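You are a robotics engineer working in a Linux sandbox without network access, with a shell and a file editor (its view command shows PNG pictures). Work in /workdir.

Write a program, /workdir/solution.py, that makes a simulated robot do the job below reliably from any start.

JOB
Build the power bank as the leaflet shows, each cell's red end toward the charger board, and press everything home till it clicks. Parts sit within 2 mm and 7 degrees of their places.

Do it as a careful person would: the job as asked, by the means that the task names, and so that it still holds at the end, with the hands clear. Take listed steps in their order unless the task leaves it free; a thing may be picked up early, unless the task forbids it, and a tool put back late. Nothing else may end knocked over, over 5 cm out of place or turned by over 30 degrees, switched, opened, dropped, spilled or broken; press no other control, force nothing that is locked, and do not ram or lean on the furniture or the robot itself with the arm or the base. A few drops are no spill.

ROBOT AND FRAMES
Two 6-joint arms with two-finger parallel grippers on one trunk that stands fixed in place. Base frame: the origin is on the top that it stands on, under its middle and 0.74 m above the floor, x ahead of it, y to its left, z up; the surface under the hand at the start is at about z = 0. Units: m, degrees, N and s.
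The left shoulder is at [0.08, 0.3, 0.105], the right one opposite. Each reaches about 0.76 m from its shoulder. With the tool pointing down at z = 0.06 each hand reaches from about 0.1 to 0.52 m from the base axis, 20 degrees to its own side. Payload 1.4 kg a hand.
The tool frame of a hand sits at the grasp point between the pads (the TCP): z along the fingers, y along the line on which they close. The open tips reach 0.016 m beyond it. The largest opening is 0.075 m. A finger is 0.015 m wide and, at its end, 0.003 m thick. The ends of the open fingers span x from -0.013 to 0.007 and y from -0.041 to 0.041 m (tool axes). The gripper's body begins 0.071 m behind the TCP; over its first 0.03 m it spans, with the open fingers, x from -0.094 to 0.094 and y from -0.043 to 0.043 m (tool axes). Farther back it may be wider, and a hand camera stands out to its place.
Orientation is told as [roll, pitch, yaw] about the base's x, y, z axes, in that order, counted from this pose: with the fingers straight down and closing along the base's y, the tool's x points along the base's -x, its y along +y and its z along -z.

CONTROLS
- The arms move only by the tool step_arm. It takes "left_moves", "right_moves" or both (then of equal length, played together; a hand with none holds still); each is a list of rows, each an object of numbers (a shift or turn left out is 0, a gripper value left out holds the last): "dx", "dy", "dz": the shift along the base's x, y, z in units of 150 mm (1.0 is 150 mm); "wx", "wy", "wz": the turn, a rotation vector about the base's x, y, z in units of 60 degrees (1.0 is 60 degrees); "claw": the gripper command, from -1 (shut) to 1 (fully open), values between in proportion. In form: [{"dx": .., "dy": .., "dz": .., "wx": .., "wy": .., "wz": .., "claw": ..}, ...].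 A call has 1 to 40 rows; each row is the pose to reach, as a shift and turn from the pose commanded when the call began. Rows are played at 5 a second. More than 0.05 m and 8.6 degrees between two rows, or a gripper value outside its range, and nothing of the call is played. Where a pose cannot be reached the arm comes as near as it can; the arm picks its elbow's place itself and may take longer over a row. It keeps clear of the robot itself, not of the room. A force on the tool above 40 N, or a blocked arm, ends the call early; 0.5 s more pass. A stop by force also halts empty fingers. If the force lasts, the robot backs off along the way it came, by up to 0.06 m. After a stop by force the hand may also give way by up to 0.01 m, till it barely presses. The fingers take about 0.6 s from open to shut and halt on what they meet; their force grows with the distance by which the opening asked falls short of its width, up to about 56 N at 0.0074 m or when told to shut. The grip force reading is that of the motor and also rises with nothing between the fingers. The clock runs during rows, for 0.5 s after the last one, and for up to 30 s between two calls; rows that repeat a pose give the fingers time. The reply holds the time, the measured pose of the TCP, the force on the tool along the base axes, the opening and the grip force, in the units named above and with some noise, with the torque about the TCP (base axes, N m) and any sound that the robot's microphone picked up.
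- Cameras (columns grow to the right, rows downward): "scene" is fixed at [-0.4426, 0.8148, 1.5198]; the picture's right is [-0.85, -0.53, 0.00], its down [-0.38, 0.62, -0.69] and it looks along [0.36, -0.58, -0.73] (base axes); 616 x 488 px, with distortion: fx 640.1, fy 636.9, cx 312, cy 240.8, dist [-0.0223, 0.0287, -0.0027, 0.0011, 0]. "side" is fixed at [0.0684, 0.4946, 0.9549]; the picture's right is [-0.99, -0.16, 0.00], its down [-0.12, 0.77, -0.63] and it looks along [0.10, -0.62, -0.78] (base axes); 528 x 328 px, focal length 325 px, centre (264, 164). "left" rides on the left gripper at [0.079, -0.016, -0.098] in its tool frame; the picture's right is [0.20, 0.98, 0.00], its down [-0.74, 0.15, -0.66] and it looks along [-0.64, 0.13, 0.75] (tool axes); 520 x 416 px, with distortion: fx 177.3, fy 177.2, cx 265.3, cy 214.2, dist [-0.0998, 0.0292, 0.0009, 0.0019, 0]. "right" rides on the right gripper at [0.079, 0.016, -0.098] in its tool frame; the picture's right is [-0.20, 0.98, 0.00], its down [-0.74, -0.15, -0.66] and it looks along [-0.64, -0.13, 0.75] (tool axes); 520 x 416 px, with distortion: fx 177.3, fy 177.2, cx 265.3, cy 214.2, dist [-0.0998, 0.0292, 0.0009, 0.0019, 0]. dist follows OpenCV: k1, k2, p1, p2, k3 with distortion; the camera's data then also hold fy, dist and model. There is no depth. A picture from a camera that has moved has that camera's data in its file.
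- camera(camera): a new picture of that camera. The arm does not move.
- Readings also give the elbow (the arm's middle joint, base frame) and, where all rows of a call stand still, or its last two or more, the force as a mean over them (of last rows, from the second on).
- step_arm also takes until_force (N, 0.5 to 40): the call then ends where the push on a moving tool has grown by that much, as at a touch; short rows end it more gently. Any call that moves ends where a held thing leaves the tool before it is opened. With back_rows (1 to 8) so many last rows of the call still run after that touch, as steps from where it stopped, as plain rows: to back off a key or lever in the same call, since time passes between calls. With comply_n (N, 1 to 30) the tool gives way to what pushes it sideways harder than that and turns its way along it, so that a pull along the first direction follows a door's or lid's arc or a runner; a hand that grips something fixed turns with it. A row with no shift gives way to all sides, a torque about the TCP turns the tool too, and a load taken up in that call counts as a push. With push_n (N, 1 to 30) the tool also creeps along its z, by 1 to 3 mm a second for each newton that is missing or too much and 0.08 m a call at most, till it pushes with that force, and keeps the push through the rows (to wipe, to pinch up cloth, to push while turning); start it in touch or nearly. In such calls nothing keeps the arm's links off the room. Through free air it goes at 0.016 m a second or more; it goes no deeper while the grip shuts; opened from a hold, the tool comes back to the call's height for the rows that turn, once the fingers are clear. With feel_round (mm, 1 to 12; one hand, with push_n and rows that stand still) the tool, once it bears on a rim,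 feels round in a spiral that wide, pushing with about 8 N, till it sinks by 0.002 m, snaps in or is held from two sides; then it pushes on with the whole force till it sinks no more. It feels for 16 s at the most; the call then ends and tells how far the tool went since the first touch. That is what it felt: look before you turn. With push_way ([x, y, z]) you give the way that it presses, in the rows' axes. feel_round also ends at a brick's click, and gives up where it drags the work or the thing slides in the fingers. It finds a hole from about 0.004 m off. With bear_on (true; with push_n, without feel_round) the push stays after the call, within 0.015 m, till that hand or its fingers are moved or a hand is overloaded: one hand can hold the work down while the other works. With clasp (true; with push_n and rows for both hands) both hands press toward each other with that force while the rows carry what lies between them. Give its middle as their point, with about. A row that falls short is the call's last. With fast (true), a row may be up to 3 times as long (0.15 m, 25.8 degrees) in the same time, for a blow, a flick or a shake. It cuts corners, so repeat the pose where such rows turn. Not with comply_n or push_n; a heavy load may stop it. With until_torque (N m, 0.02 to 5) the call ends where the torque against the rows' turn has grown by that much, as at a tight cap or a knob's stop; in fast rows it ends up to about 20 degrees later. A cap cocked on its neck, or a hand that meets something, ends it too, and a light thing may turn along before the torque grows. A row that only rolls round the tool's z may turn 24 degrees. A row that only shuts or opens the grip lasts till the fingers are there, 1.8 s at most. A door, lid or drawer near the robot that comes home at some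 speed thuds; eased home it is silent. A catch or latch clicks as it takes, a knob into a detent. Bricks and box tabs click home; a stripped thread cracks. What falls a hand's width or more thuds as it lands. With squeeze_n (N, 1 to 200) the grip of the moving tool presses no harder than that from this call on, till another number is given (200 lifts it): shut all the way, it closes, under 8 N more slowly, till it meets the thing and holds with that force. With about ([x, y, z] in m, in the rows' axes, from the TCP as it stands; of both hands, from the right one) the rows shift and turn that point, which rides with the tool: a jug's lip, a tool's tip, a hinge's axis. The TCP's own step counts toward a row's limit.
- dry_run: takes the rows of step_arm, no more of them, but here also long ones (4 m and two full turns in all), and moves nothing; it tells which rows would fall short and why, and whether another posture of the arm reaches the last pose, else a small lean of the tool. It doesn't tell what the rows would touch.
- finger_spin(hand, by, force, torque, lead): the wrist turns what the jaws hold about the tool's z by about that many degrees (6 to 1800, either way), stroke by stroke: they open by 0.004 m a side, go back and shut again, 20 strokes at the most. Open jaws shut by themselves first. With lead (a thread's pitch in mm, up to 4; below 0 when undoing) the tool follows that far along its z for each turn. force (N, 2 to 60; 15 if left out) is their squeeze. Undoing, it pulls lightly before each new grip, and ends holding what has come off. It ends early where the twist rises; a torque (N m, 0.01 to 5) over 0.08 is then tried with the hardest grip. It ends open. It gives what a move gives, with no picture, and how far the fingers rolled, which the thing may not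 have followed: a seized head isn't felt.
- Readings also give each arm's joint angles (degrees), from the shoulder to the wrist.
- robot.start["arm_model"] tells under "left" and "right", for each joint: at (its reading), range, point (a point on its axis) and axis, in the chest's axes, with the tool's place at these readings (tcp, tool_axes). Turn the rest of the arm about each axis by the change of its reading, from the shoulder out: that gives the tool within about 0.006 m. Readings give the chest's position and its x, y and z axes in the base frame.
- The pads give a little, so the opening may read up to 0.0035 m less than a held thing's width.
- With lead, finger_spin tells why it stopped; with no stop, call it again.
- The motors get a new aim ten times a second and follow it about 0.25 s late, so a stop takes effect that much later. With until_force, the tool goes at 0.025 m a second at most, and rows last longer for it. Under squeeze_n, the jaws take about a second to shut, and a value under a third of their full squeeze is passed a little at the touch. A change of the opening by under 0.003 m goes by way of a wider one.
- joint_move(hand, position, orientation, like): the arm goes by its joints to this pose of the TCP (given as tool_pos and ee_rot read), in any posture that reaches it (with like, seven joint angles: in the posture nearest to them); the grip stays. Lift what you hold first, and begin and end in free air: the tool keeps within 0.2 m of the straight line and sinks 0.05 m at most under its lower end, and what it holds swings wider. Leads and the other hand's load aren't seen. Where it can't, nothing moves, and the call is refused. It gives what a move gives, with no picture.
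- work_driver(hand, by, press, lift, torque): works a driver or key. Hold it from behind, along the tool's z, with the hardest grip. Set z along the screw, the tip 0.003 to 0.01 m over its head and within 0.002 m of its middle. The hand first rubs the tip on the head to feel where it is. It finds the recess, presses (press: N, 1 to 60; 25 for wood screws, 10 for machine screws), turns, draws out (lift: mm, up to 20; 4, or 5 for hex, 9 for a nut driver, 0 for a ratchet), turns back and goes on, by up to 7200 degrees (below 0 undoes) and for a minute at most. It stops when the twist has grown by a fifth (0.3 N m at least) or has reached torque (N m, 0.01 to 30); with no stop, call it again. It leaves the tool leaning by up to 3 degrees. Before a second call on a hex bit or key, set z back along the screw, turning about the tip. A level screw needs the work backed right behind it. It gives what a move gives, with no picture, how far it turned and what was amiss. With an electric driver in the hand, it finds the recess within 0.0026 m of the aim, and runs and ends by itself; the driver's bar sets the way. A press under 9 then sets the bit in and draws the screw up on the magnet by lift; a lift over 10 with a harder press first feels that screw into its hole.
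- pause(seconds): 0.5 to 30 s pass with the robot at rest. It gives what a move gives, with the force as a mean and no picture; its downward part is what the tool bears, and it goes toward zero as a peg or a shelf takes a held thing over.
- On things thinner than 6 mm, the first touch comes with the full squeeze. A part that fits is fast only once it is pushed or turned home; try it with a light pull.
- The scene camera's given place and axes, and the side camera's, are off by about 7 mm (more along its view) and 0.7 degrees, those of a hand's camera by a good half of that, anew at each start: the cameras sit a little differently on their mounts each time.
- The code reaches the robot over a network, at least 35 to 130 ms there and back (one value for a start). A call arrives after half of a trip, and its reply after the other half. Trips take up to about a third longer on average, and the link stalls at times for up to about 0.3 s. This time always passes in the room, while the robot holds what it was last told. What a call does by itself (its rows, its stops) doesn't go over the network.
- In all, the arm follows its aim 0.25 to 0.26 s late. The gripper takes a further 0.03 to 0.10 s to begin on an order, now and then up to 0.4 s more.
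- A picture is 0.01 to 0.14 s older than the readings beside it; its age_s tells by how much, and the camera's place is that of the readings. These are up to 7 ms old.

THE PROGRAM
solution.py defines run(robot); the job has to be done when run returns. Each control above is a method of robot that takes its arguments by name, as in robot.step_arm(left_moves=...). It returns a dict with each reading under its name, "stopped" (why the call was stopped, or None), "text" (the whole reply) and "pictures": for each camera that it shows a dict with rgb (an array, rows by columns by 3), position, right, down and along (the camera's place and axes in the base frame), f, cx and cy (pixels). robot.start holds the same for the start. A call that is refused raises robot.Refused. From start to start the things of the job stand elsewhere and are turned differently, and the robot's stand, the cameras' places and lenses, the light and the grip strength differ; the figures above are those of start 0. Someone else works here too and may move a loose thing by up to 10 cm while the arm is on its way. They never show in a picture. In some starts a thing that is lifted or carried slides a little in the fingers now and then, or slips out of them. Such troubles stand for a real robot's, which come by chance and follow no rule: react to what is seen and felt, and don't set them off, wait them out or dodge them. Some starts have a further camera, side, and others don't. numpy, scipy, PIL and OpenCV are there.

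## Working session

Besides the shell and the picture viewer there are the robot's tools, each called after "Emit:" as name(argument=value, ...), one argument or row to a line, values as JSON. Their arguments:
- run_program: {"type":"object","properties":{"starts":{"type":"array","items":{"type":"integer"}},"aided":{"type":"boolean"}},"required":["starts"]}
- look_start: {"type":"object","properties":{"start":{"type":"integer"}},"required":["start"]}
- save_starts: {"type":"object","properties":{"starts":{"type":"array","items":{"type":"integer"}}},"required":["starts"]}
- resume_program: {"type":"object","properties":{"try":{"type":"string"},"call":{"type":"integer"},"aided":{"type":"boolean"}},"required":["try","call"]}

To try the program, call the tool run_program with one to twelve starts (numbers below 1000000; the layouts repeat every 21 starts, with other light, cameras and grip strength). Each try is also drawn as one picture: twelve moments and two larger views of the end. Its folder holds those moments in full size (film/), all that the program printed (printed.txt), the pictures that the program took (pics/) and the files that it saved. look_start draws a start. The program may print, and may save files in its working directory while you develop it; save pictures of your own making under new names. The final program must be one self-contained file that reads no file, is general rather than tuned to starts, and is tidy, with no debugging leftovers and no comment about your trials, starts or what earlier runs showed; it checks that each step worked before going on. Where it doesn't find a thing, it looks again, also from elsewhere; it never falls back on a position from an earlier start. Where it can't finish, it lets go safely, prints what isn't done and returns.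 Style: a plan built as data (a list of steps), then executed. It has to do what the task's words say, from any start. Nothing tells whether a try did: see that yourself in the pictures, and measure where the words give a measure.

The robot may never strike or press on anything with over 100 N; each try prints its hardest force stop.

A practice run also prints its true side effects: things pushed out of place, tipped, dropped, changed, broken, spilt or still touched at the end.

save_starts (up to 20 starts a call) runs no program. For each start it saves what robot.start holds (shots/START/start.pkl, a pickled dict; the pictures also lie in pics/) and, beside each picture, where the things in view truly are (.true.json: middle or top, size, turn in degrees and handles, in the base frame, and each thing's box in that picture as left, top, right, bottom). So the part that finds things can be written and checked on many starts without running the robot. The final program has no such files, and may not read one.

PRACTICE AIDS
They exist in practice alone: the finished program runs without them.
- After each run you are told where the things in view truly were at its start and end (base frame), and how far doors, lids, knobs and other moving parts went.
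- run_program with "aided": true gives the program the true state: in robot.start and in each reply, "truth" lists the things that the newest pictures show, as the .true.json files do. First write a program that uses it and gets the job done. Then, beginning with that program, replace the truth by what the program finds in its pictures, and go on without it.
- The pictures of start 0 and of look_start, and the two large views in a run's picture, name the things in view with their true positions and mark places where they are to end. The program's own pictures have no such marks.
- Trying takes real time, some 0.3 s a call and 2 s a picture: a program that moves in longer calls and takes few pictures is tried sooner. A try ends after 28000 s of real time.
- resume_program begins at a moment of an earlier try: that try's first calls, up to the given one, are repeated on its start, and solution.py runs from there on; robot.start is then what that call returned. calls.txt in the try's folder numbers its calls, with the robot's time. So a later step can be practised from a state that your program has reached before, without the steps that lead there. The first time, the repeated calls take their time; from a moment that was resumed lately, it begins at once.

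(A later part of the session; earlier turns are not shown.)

```bash
cd /workdir; ls; ls w | head -150; wc -l src/*.py
```

```text
pics
runs
shots
solution.py
src
start0
w
__pycache__
a.png
a1.png
b.png
b1.png
b9.png
ba.py
ba_board.py
ba_fing.py
ba_fing2.py
ba_shell.py
bank.py
base.py
board_views.pkl
cmp.py
data.py
dev.py
e1.py
e2.py
e3.py
ed.py
fit_shell.py
held.py
hook.py
jfit.py
kcal.py
lay.py
lg.sh
mk.sh
o1.py
o2.py
o3.py
p1.py
p2.py
p50.py
p51.py
p52.py
p53.py
p54.py
p55.py
p56.py
p57.py
p58.py
plantest.py
real.py
sc0.png
sc1.png
sc2.png
sc3.png
shapefit.py
shell_006_start12.pkl
shell_006_start13.pkl
shell_006_start5.pkl
shell_views.pkl
show.py
sol_drop.py
sol_explore.py
src_035
src_036
src_038
src_039
sum.py
t1.py
t10.py
t11.py
t12.py
t13.py
t14.py
t15.py
t16.py
t17.py
t18.py
t19.py
t2.py
t20.py
t21.py
t22.py
t23.py
t24.py
t25.py
t3.py
t4.py
t40.py
t41.py
t42.py
t43.py
t44.py
t45.py
t46.py
t47.py
t48.py
t49.py
t5.py
t50.py
t6.py
t60.py
t61.py
t62.py
t63.py
t64.py
t65.py
t66.py
t67.py
t68.py
t7.py
t8.py
t9.py
util.py
vis0.py
   147 src/a_geom.py
   258 src/b_shapes.py
   266 src/c_vision.py
   227 src/d_arm.py
   166 src/e_kit.py
   123 src/f_room.py
   176 src/g_grips.py
   386 src/h_bench.py
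   425 src/i_work.py
    47 src/j_plan.py
  2221 total
```

```bash
cd /workdir; cat src/g_grips.py src/h_bench.py
```

```text
# ---------------------------------------------------------------- grips

@dataclass(frozen=True)
class Grip:
    """A way to hold a part: between which point's sides, turned how, how wide, and how far the tips
    reach beyond that point. One that does not fit serves only to move the part; one with a tumble, a roll
    and a pitch, is for a part that has fallen over. To let go, the fingers open by the slack."""
    point: tuple
    yaw: float
    width: float
    depth: float
    fits: bool = True
    cost: float = 0.0
    slack: float = 4.0
    tumble: tuple = ()

    def hold(self, pitch=0, roll=0, skew=0):
        """The hand's pose in the part's frame."""
        over, round_ = self.tumble or (0, 0)
        return (frame(self.point, (0, 0, self.yaw + skew)) @ frame(turn=(over, 0, 0)) @ DOWN @
                frame(turn=(0, round_ + pitch, 0)) @ frame(turn=(roll, 0, 0)) @ frame((0, 0, self.depth)))

    def shifts(self):
        """Where the fingers lack room, they hold the part less deeply, or by a corner of their pads."""
        corners = [(x, 0, z) for x, z in ((4, -1.5), (-4, -1.5), (6, -3), (-6, -3)) if self.tumble]
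        return np.array([(0, 0, -less) for less in (0, 1.3, 2.6) if self.depth - less > -0.7] + corners)


def both_ways(point, yaw, *rest, **options):
    return [Grip(point, yaw + turn, *rest, **options) for turn in (0, 180)]


def all_round(point, yaw, width, rolls=(0,)):
    return [Grip(point, yaw, width, 2, False, 4, tumble=(roll, pitch)) for roll in rolls for pitch in range(0, 360, 6)]


def strip_grips(*places):
    return ([Grip((0, y, 15), 90, 3, 0.5) for y in places] + all_round((0, 0, 14), 0, 62) +
            [grip for y in (0, 20) for grip in all_round((0, y, 8.5), 0, 17, (90,))])


GRIPS = {
    'board': both_ways((-3, 0, 6.5), 0, 54.6, 0.8, slack=2.4) + both_ways((0, 0, 0.8), 90, 23.2, 0, False, 6),
    'cap': [Grip((0, 0, 11), 0, 8, 3, slack=3)] + all_round((0, 0, 10), 0, 8) + [Grip((0, 0, 7.5), 0, 15, 2, False, 6, tumble=(90, 0))],
    'display': [Grip((0, y, 12), 90, 14, 3, cost=abs(y) / 4, slack=2.6) for y in (-3, 0, 3)] + [Grip((0, 0, 11), 0, 18, 3, False)] +
               all_round((0, 0, 9), 90, 14) + all_round((0, 0, 9), 0, 18) + all_round((0, 0, 7.6), 0, 15.2, (-90, 90)),
    'red strip': strip_grips(12, -12), 'yellow strip': strip_grips(0), 'black strip': strip_grips(0),
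    'cell': both_ways((0, 0, 0), 0, 18, 2.5) + both_ways((0, 0, 0), 90, 65, 3, False) +
            [grip for x in (-16, 16) for grip in both_ways((x, 0, 0), 0, 18, 2.5, cost=3)] +
            [grip for x in (-24, 24) for grip in both_ways((x, 0, 0), 0, 18, 1, False, 5)],
    'strap': [Grip((0, 0, 5), 90, 14, 2), Grip((0, 0, 5), 0, 68, 2, cost=1)] + [Grip((0, y, 5), 90, 14, 2, False, 5) for y in (-22, 22)],
    'lid': both_ways((0, 0, 4), 0, 68, 2) + [grip for x in (-35, 35) for grip in both_ways((x, 0, 4), 0, 68, 2, False, 5)],
    'shell': [grip for x in either_way((0, 20, 40)) for grip in both_ways((x, 0, 16), 0, 68, 2, cost=abs(x) / 15)],
}

# The turns about its middle that leave a part as it is.
TWINS = {'cap': [(0, 0, yaw) for yaw in range(15, 360, 15)], 'display': [(0, 0, 180)], 'strap': [(0, 0, 180)],
         **dict.fromkeys(STRIPS, 180 * np.eye(3))}

# How far the hand may pitch, roll and skew from a grip. The pads square the part up as they close.
LEANS = {
    'lid': ((0,), (0,), (0,)), 'shell': ((0, 12), (0,), (0,)), 'board': ((0, 12), (0,), (0,)), 'strap': ((0, 12, 24), (0, 10), (0,)),
    'cell': ((0, 12, 24, 35), (0, 12, 24), (0, 28)), 'cap': ((0, 12, 24, 35), (0, 10), (0,)),
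    'display': ((0, 12, 24, 33), (0, 10, 20), (0, 22)), **dict.fromkeys(STRIPS, ((0, 12, 24), (0,), (0,))),
}

# The ways to set a part down, the best first: its lie, how far it may then lean, and how many more turns it needs.
ON_SIDE = [(FALLEN, 30, 1), (inverse(FALLEN), 30, 1)]
STANDS = {
    'cap': [(UPRIGHT, 15, 0)] + ON_SIDE, **dict.fromkeys(STRIPS, [(UPRIGHT, 5, 0)] + ON_SIDE),
    'display': [(UPRIGHT, 15, 0)] + ON_SIDE + [(frame(turn=(x, 0, 0)), 20, rank) for x, rank in ((90, 1), (-90, 1), (180, 2))],
}
RESTAGING = 16


def tilt(hand):
    return angle_between(hand[:3, 2], -UP)


def headroom(hand):
    """How high each of the balls that cover the hand is over the table."""
    return carry(hand, HAND_BALLS[:, :3])[:, 2] - HAND_BALLS[:, 3]


def rests(kind, hold):
    """The ways to set down a part that is held so, the best first: its pose, and how often in all it is then laid down."""
    for lie, sway, rank in STANDS.get(kind, [(UPRIGHT, 15, 0)]):
        axis = unit(np.cross((lie @ hold)[:3, 2], -UP))
        leaning = [frame(turn=lean * axis) @ lie for lean in np.linspace(0, sway, 6) if tilt(lie @ hold) - lean < 50]
        poses = [raised(pose, 0.7 - underside(kind, pose)) for pose in leaning]
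        for pose in itertools.islice((pose for pose in poses if headroom(pose @ hold).min() > 6), 1):
            yield pose, rank + 1


def stops_for(kind, hold):
    return next(rests(kind, hold), (None, 9))[1]


@functools.cache
def least_stops(kind, grip, pitch):
    return 0 if grip.fits else stops_for(kind, grip.hold(pitch) @ frame((0, 0, -6)))


def twins(kind, pose):
    return [pose] + [pose @ SHAPES[kind].spun(turn) for turn in TWINS.get(kind, ())]


def finger_room(hand, openings, others, floor=-100):
    """The least distance of the fingers, and of the rest of the hand, from the other shapes and the floor."""
    skin = [SKIN[s] + (0, s * opening / 2, 0) for s in (-1, 1) for opening in openings]
    points = carry(hand, np.vstack(skin + [HAND_BALLS[:, :3]]))
    sizes = np.r_[np.zeros(len(points) - len(HAND_BALLS)), HAND_BALLS[:, 3]]
    gaps = [(shape.distance(carry(inverse(pose), points)) - sizes).min() for shape, pose in others
            if (length(points - carry(pose, shape.middle)) - sizes).min() < shape.radius + 3]
    return min(gaps + [points[:, 2].min() - floor])


def drawn_back(hand, load, height):
    """The hand drawn back along its fingers until none of its load is under that height."""
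    lack = max(0, height - carry(hand, load)[:, 2].min())
    return hand @ frame((0, 0, lack / hand[2, 2]))


@dataclass
class Pick:
    """A grip on a part: the hand's pose in the part's frame, its opening, the most that the shut fingers
    may read, the hold once the part is lifted, and how often at least the part has to be laid down on its way."""
    grip: Grip
    reach: np.ndarray
    opening: float
    widest: float
    hold: np.ndarray
    stops: int


def picks(room, kind, pose, others):
    """The picks that the arm can make, each after its cost, the easiest first."""
    def rate(cost, grip, lean, twin):
        reach, width = twin @ grip.hold(*lean), grip.width + abs(lean[2]) / 4
        if tilt(pose @ reach) > 46:
            return []
        for shift, spare in itertools.product(grip.shifts(), (6, 4, 2.2)):
            hand, opening = pose @ reach @ frame(shift), min(width + 2 * spare, 75)
            if finger_room(hand, (opening, grip.width), others, floor) > 0.6:
                load = load_of(opening)
                cost += room.strain(hand, load) + (6 - spare) / 2 + min(1.5 * length(shift), 4)
                pick = Pick(grip, reach @ frame(shift), opening, grip.width + 2 + abs(lean[1]) / 6,
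                            grip.hold(lean[0]) @ frame(shift), least_stops(kind, grip, lean[0]))
                return [(cost, pick)] if cost < np.inf and room.strain(drawn_back(hand, load, CRUISE + 8), load) < np.inf else []
        return []

    floor, turns = min(underside(kind, pose), 5) - 0.6, twins(kind, UPRIGHT)
    ways = [(grip.cost + sum((np.abs(lean) / (12, 8, 7)) ** 1.5) + RESTAGING * least_stops(kind, grip, lean[0]), grip, lean)
            for lean in itertools.product(*map(either_way, LEANS[kind])) for grip in GRIPS[kind] if not (grip.tumble and any(lean))]
    return cheapest_first(((*way, twin) for way in sorted(ways, key=first) for twin in turns), rate)


def drop_height(hand, grip, others):
    """How far above this pose the fingers must stay so that they have room to let go."""
    for height in np.arange(0, 22, 0.5):
        if finger_room(raised(hand, height), (grip.width, grip.width + grip.slack - 0.4), others) > 0.4:
            return height
    return np.inf


def landings(room, kind, hold, grip, stages, others):
    """The turns with which the part, held so, can pass the stages and be let go: each after its cost, the best first."""
    load = load_of(grip.width, kind, hold)
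    options = [(room.strain(stages[-1] @ turn @ hold, load), turn) for turn in twins(kind, UPRIGHT)
               if grip.fits and turn[2, 2] > 0]
    options = [(strain + drop_height(stages[-1] @ turn @ hold, grip, others) / 2, turn)
               for strain, turn in sorted(options, key=first)[:6]
               if strain < np.inf and room.strain(drawn_back(stages[0] @ turn @ hold, load, CRUISE), load) < np.inf]
    return sorted((option for option in options if option[0] < np.inf), key=first)


# ---------------------------------------------------------------- the bench

# Places to look from: bearing and distance from the arm's foot, the hand's yaw and its pitch.
FIRST_LOOKS = [(45, 200, 0, 0), (20, 200, 0, 0), (-5, 200, 0, 0), (-30, 200, 0, 0)]
FURTHER_LOOKS = [(-55, 200, 0, 0), (-80, 190, 20, 0), (-55, 350, 0, -12), (-35, 400, 0, -15), (-5, 370, 0, -12),
                 (25, 390, 0, -15), (50, 330, 0, -10), (65, 200, 0, 0), (30, 170, 0, 22), (-35, 170, 0, 22)]

# The hand's yaw, pitch and roll, and its distance, for the looks at the shell that calibrate the arm.
TOUR = [(0, 0, 0, 60), (45, -20, 0, 70), (95, 0, 0, 60), (55, 15, 0, 80), (10, 0, 20, 70), (0, 22, 0, 70),
        (-10, 0, -20, 70), (-55, 15, 0, 80), (-95, 0, 0, 60), (-45, -20, 0, 70), (0, -25, 0, 80)]

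ROUGH = spread(20, 20, 10, 4, 4, 8)
ARM_SLACK = spread(0.6, 0.6, 0.6, 0.3, 0.3, 0.3)
RESTING = spread(4, 4, 1, 0.6, 0.6, 4)
SEATED = spread(1, 1, 1.5, 2, 2, 2)
GRIPPED = spread(0.7, 0.6, 0.8, 0.7, 0.7, 0.9)
STEADY = spread(0.2, 0.6, 0.25, 0.7, 0.4, 0.9)
SLID = spread(0.8, 0.6, 4, 0.7, 1, 0.9)
SWUNG = spread(0, 0, 0, 0, 8, 0)
TABLE = np.stack(np.meshgrid(np.arange(-60, 540, 5.0), np.arange(-740, 100, 5.0), [0], indexing='ij'), -1)[:, :, 0]


def camera_pose(picture):
    return from_axes(1000 * np.array(picture['position']), picture['right'], picture['down'], picture['along'])


@dataclass(eq=False)
class Part:
    kind: str
    pose: np.ndarray
    worth: float = 0.0
    strayed: bool = False
    spurned: bool = False
    tried: list = field(default_factory=list)

    @property
    def body(self):
        return SHAPES[self.kind], self.pose

    @property
    def middle(self):
        return carry(self.pose, SHAPES[self.kind].middle)

    def overlaps(self, other):
        if other.kind == self.kind and length((other.middle - self.middle)[:2]) < 16:
            return True
        return any(SHAPES[a.kind].distance(carry(inverse(a.pose), b.middle)) < 3 for a, b in ((self, other), (other, self)))


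@dataclass
class Posture:
    """A way in which a part may lie, flat or askew, with the sights that have borne it out."""
    kind: str
    pose: np.ndarray
    askew: bool
    sights: list = field(default_factory=list)

    @property
    def weight(self):
        return (1 - 0.1 * self.askew) * sum(merit(fit) for _, fit in self.sights)

    @property
    def fit(self):
        return functools.reduce(blended, [view.loosened(fit, ARM_SLACK) for view, fit in self.sights])

    def follow(self, views, others):
        leans = [(8, 0, 0), (-8, 0, 0), (0, 8, 0), (0, -8, 0)] * self.askew
        for view in views:
            poses = [turned(self.pose, turn) for turn in [(0, 0, yaw) for yaw in (-6, -3, 0, 3, 6)] + leans]
            span = 8 if self.sights and not self.askew else 12
            if fit := best_fit(view, self.kind, poses, span, ASKEW if self.askew else None, others):
                self.sights.append((view, fit))
                self.pose = self.fit.pose
        return self


def postures(kind, pose, strayed):
    """The ways in which a part that is roughly known may lie."""
    ways = [Posture(kind, pose, True)] * strayed
    return ways + [Posture(kind, laid_flat(pose), False)] * int(not strayed or length(offset(laid_flat(pose), pose)) < 15)


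class Bench:
    """Moves the hand about, and keeps what its camera has shown of the things on the table."""

    def __init__(self, robot, todo):
        self.robot, self.arm, self.todo = robot, Arm(robot), todo
        self.room = Room(self.arm)
        picture = robot.start['pictures']['right']
        self.lens, self.gains = Lens(picture), np.ones(3, np.float32)
        self.mount = self.given = inverse(self.arm.reading @ TIP) @ camera_pose(picture)
        self.shell = None
        self.loose = []
        self.done = []
        self.held = self.grip = None
        self.votes = np.zeros((2, *TABLE.shape[:2]))

    @property
    def bare(self):
        """Which spots of the table are bare, by the views' votes against and for."""
        return self.votes[1] > 0.5 * self.votes[0]

    def assembly(self):
        """The shell and what is seated in it."""
        return [(SHAPES['shell'], self.shell)] + [(SHAPES[step.kind], self.seat(step)) for step in self.done]

    def seat(self, step):
        return self.shell @ frame(step.place)

    def others(self, but=None):
        bodies = [part.body for part in self.loose if part is not but and part.worth > 0.2]
        return bodies if but and but.kind == 'shell' else bodies + self.assembly()

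    def load(self, opening=None):
        """The corners of the fingers and of the held part, whose pose is kept in the hand's frame."""
        opening = max(self.arm.opening, opening or 0)
        return load_of(opening, self.held.kind, inverse(self.held.pose)) if self.held else load_of(opening)

    def in_hand(self, view):
        return [(SHAPES[self.held.kind], view.hand @ self.held.pose)] if self.held else []

    def way(self, pose, opening=None):
        """Joint angles that lead to the pose over the top of everything on the table."""
        chain, start, load = self.arm.chain, self.arm.goal, self.load(opening)
        up = chain.solve(drawn_back(chain.pose(start), load, CRUISE), start)
        over, goal = chain.solve(drawn_back(pose, load, CRUISE)), chain.solve(pose)
        if over is None or goal is None:
            raise Unreachable('a pose is out of reach')
        up = start if up is None else up
        rise, sink = (self.room.leg(a, b) if np.abs(a - b).max() > 0.3 else [] for a, b in ((start, up), (over, goal)))
        for route in self.room.routes(up, over, load):
            if self.arm.allows(rise + route + sink, opening):
                return rise + route + sink
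        raise Unreachable('there is no clear way')

    def can_reach(self, *poses, opening=None):
        try:
            return all(self.way(pose, opening) is not None for pose in poses)
        except Unreachable:
            return False

    def travel(self, pose, opening=None):
        self.arm.play(self.way(pose, opening), opening)

    def look(self):
        reply = self.robot.camera(camera='right')
        self.arm.listen(reply)
        picture = reply['pictures']['right']
        joints = self.arm.told.solve(camera_pose(picture) @ inverse(self.given), self.arm.joints)
        return View(picture['rgb'] * self.gains, self.lens, joints, self.arm.chain.pose(joints), self.mount, self.arm.opening)

    def looks_from(self, poses, openings=(None,)):
        """The views from those of the poses that the arm can take."""
        for pose, opening in zip(poses, itertools.cycle(openings)):
            if self.room.strain(pose, self.load(opening)) < np.inf:
                with contextlib.suppress(Unreachable):
                    self.travel(pose, opening)
                    yield self.look()

    def outlooks(self, places):
        return [frame(self.arm.chain.foot + distance * direction(bearing) + (0, 0, 110), (0, 0, bearing + yaw)) @
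                frame(turn=(0, pitch, 0)) @ DOWN for bearing, distance, yaw, pitch in places]

    def tour(self):
        bearing = heading(self.shell[:3, 3] - self.arm.chain.foot)
        poses = [frame(self.shell[:3, 3] + (0, 0, 24), (0, 0, bearing + yaw)) @ frame(turn=(roll, pitch, 0)) @ DOWN @
                 frame((ahead, 0, -distance)) for ahead in (-30, -85, 25) for yaw, pitch, roll, distance in TOUR]
        return [drawn_back(pose, load_of(75), CRUISE + 25) for pose in poses]

    def get_bearings(self):
        """Finds the camera's true place on the hand, the arm's errors, the room and the parts."""
        views = list(self.looks_from(self.outlooks(FIRST_LOOKS), (75, 15)))
        grey = np.mean([view.rgb[375:410, 260:330].mean((0, 1)) for view in views], 0)
        self.gains = self.gains * (grey.mean() / grey)
        for view in views:
            view.rgb *= grey.mean() / grey
        self.fit_mount(views)
        further = self.looks_from(self.outlooks(FURTHER_LOOKS))
        while not self.calibrate(views):
            views.append(next(further, None))
            if views[-1] is None:
                raise Trouble('the shell is nowhere to be seen')
        for _ in range(4):
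            tour = list(itertools.islice(self.looks_from(self.tour(), (75, 15)), len(TOUR)))
            self.fit_mount(views + tour)
            agreeing = self.calibrate(tour + views)
            views = tour + views[:12]
            self.room.measure(views)
            if agreeing >= 10:
                break
            views = list(self.looks_from(self.outlooks(FIRST_LOOKS), (75, 15)))
            self.calibrate(views)
        else:
            raise Trouble('the views of the shell do not agree')
        further = list(self.looks_from(self.outlooks(FURTHER_LOOKS), (15,)))
        self.room.measure(views + further)
        for view in views + further:
            self.notice(view, 600 * (view in views[-4:] + further))

    def fit_mount(self, views):
        self.mount = find_mount(views, self.given)
        for view in views:
            view.mount = self.mount

    def calibrate(self, views):
        """Fits the arm's errors and the shell's pose to the views; tells how many of them agree."""
        sights = [(view, fit) for view in views
                  for fit in sightings(view, 'shell', lambda spot: spot[0] < 450 and spot[1] < 0, ROUGH, 6)
                  if fit.support > 0.75 and fit.seen > 0.5]
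        if not sights:
            return 0
        self.shell, misfits = self.arm.chain.calibrate(sights)
        for view in views:
            view.hand = self.arm.chain.pose(view.joints)
        return (misfits < 4).sum() if np.mean(misfits < 4) > 0.7 else 1

    def in_shell(self, spot):
        return (np.abs(carry(inverse(self.shell), spot)[:2]) < (89, 34)).all()

    def on_table(self, view, spot):
        """Whether a part of the kit can lie where the view shows this spot: not on a leaflet, nor among the other kit."""
        return (spot[0] > 0 and length(spot - self.arm.chain.foot) < 620 and carry(inverse(self.room.wall), spot)[0] > -750 and
                self.room.gaps(np.linspace(view.camera[:3, 3], spot, 40)).min() > 0)

    def notice(self, view, within=600, strayed=None):
        """Takes note of the bare table and the loose parts near the hand; the strayed kind may also be in the shell."""
        def wanted(spot):
            near = length((spot - view.hand[:3, 3])[:2]) < within
            return near and self.on_table(view, spot) and (kind == strayed or not self.in_shell(spot))

        shown = view.shows_table(TABLE.reshape(-1, 3)).reshape(TABLE.shape[:2])
        self.votes += np.array([shown == 0, shown == 1]) * length(TABLE - view.camera[:3, 3]) ** -4
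        for kind in dict.fromkeys(step.kind for step in self.todo):
            for fit in sightings(view, kind, wanted, strayed=kind == strayed, others=self.others() * (kind == strayed)):
                part = Part(kind, fit.pose, merit(fit) ** 4 * 200 / length(fit.pose[:3, 3] - view.camera[:3, 3]), kind == strayed)
                if not self.is_seated(part):
                    self.note(part)

    def is_seated(self, part):
        return any(length(Part(step.kind, self.seat(step)).middle - part.middle) < 12 for step in self.done if step.kind == part.kind)

    def note(self, part):
        """Adds the part to the loose ones, unless one that was seen better lies in its place, or it has been spurned."""
        rivals = [old for old in self.loose if old.overlaps(part)]
        if all(part.worth > 0.7 * old.worth and not old.spurned if old.kind == part.kind else part.worth > old.worth for old in rivals):
            self.loose = [old for old in self.loose if old not in rivals] + [part]

    def find(self, kind):
        """A loose part of that kind: one that has strayed, else the likeliest. Looks round if none is known."""
        views = self.looks_from(self.outlooks(FIRST_LOOKS + FURTHER_LOOKS), (15,))
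        while not (known := [part for part in self.loose if part.kind == kind and not part.spurned]):
            view = next(views, None)
            if view is None:
                self.loose = [part for part in self.loose if part.kind != kind]
                raise Missing(f'no {kind} is to be seen within reach')
            self.notice(view, strayed=kind)
        return max(known, key=lambda part: (part.strayed, part.worth))

    def vantages(self, part, eyes):
        """Poses of the hand from which the camera shows the part whole, and otherwise than from these eyes."""
        load, now, options = load_of(75), self.arm.pose, []
        bearing = heading(part.middle - self.arm.chain.foot)
        for yaw, pitch, x, y in itertools.product(range(-90, 91, 30), (0, -20, 20), (-30, 15, 55, 95), (-105, -50, 16, 80, 135)):
            pose = frame(part.middle, (0, 0, bearing + yaw)) @ frame(turn=(0, pitch, 0)) @ DOWN @ frame((-x, -y, -30))
            pose = drawn_back(pose, load, CRUISE + 8)
            ray = part.middle - carry(pose, self.mount[:3, 3])
            apart = min((angle_between(part.middle - eye, ray) for eye in eyes), default=90)
            edgewise = max(0, 0.57 - abs(unit(ray) @ part.pose[:3, 0])) * ('strip' in part.kind)
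            options.append((max(0, 40 - apart) / 4 + length(ray) / 25 + 25 * edgewise + abs(pitch) / 20 +
                            abs(wrapped(heading(pose[:3, 0]) - heading(now[:3, 0]))) / 60, pose))

        def rated(cost, pose):
            view, corners = View(None, self.lens, None, pose, self.mount, 75), carry(part.pose, SHAPES[part.kind].corners)
            if view.in_sight(corners).mean() < 0.6:
                return np.inf, pose
            return cost + 12 * (1 - view.in_sight(corners, self.assembly()).mean()) + self.room.strain(pose, load), pose

        options = itertools.starmap(rated, sorted(options, key=first))
        return [pose for _, pose in sorted(itertools.islice(filter(lambda o: o[0] < np.inf, options), 16), key=first)]

    def watch(self, part):
        """Looks at a loose part from two sides, or four if it has strayed; returns the views, and its likely postures."""
        def near(spot):
            return length((spot - part.middle)[:2]) < (50 if part.strayed else 15)

        views, ways, shown = [], postures(part.kind, part.pose, part.strayed), 0
        while shown < 2 + 2 * part.strayed and len(views) < (5 if shown else 3):
            eyes = [view.camera[:3, 3] for view in views]
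            if not (view := next(self.looks_from(self.vantages(part, eyes), (75,)), None)):
                break
            views.append(view)
            if self.in_shell(part.middle):
                self.sight_shell(view)
            for way in ways:
                way.follow([view], self.assembly())
            if len(lies(part.kind, part.strayed)) > 1:
                ways += [way.follow(views[::-1], self.assembly())
                         for fit in sightings(view, part.kind, near, strayed=part.strayed, others=self.others(part))
                         for way in postures(part.kind, fit.pose, part.strayed)]
            likeliest = max(ways, key=lambda way: way.weight)
            if shown := len(likeliest.sights):
                part.pose, part.worth = likeliest.pose, 9
        return views, sorted((way for way in ways if way.sights), key=lambda way: -way.weight)[:6]

    def locate(self, part):
        """Finds just how a loose part lies; returns its fit, or spurns the part if it is not there."""
        views, ways = self.watch(part)
        score, fit = max((self.fused(way, views) for way in ways), key=first, default=(0, None))
        if fit and not part.strayed and score < 0.3:
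            part.strayed = True
            return self.locate(part)
        if score < (LEAST_SCORE.get(part.kind, 0.6) if part.strayed else 0.3) or self.is_seated(Part(part.kind, fit.pose)):
            part.spurned, part.worth = True, 0
            for view in views:
                self.notice(view, strayed=part.kind if part.strayed else None)
            return None
        if part.strayed or abs(fit.pose[2, 2]) < 0.5:
            fit.pose = right_way_round(part.kind, fit.pose, views, self.assembly())
        part.pose = fit.pose
        self.notice(views[-1], 150)
        return fit

    def fused(self, way, views):
        """How well all the views bear a posture out, and the fit that its sights give together."""
        if way.askew and (again := Posture(way.kind, way.pose, True).follow(views, self.assembly())).sights:
            way = again
        fit = way.fit
        if not way.askew and not self.in_shell(fit.pose[:3, 3]):
            fit = on_its_level(way.kind, fit, np.mean([table_round(view, way.kind, seen.pose) for view, seen in way.sights]))
        checks = [view.fit(LOOKS[way.kind], fit.pose, ARM_SLACK, self.assembly(), reach=2) for view in views]
        return (1 - 0.15 * way.askew) * sum(check.support ** 3 * check.seen ** 0.3 for check in checks), fit

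    def sight_shell(self, view):
        """Updates the shell's pose from the view; tells whether it shows the shell."""
        others = self.assembly()[1:] + self.in_hand(view)
        level = levelled(self.shell, self.shell[2, 3])
        fit = view.fit(SHAPES['shell'], level, RESTING, others, self.shell)
        for turns, span in (((-3, 0, 3), 8), (range(-12, 13, 3), 25)):
            if fit.support < 0.88:
                found = best_fit(view, 'shell', [level @ frame(turn=(0, 0, turn)) for turn in turns], span, RESTING, others)
                fit = max(filter(None, (fit, found)), key=merit)
        shown = fit.seen > 0.17 and fit.support > (0.68 if length(offset(fit.pose, self.shell)) < 3 else 0.8)
        if shown:
            self.shell = fit.pose
        return shown

    def find_shell(self):
        """Looks for the shell round where it was, and then all over the table."""
        hint, = HINTS['shell']
        for view in self.looks_from(self.tour()[::5] + self.outlooks(FIRST_LOOKS + FURTHER_LOOKS)):
            old = self.shell
            guesses = [frame((*middle[:2], 0), (0, 0, angle + 180 * (abs(wrapped(angle - heading(old[:3, 0]))) > 90)))
                       for middle, long, short, angle in view.patches(hint.colour, hint.anchor[2])
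                       if hint.long[0] < long < hint.long[1] and hint.short[0] < short < hint.short[1]]
            for self.shell in [old] + guesses:
                if self.sight_shell(view):
                    return
            self.shell = old
        raise Missing('the shell is nowhere to be seen')

    def sight_held(self, view, doubt, others=()):
        """Updates the held part's pose in the hand from the view; tells whether it shows the part.

        The pads keep the part square between them: it can only have slid along them or, if it is long, swung.
        """
        held, shape = self.held, SHAPES[self.held.kind]
        pose = view.hand @ held.pose
        axes = np.kron(np.eye(2), view.hand[:3, :3])
        axes[:3, 3:] = np.radians(np.cross(axes[3:, 3:].T, pose[:3, 3] - view.hand[:3, 3])).T
        fit = view.fit(shape, pose, axes @ doubt @ axes.T, others)
        moved = abs(offset(inverse(view.hand) @ fit.pose, held.pose)[2]) > 1.3
        margin = 0.3 if 'strip' in held.kind else -0.01 if moved else 0.12
        if fit.support + margin < 0.97 or margin < 0:
            long = np.ptp(carry(held.pose, shape.corners)[:, 0]) > 40
            starts = [raised(view.hand @ frame(turn=(0, swing, 0)) @ held.pose, -drop)
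                      for swing in (range(-24, 25, 6) if long else (0,)) for drop in range(-4, 11, 2)]
            wide = axes @ (SLID + long * SWUNG) @ axes.T
            slipped = max((view.fit(shape, pose, wide, others, start, 3)
                           for start in view.search(shape, starts, 0.5, others)), key=merit, default=fit)
            if slipped.support > fit.support + margin and slipped.seen > 0.24:
                fit = slipped
        if fit.support > 0.45:
            held.pose = nudged(held.pose, offset(inverse(view.hand) @ fit.pose, held.pose) * (1, 0, 1, 0, 1, 0))
        return fit.support > 0.45
```

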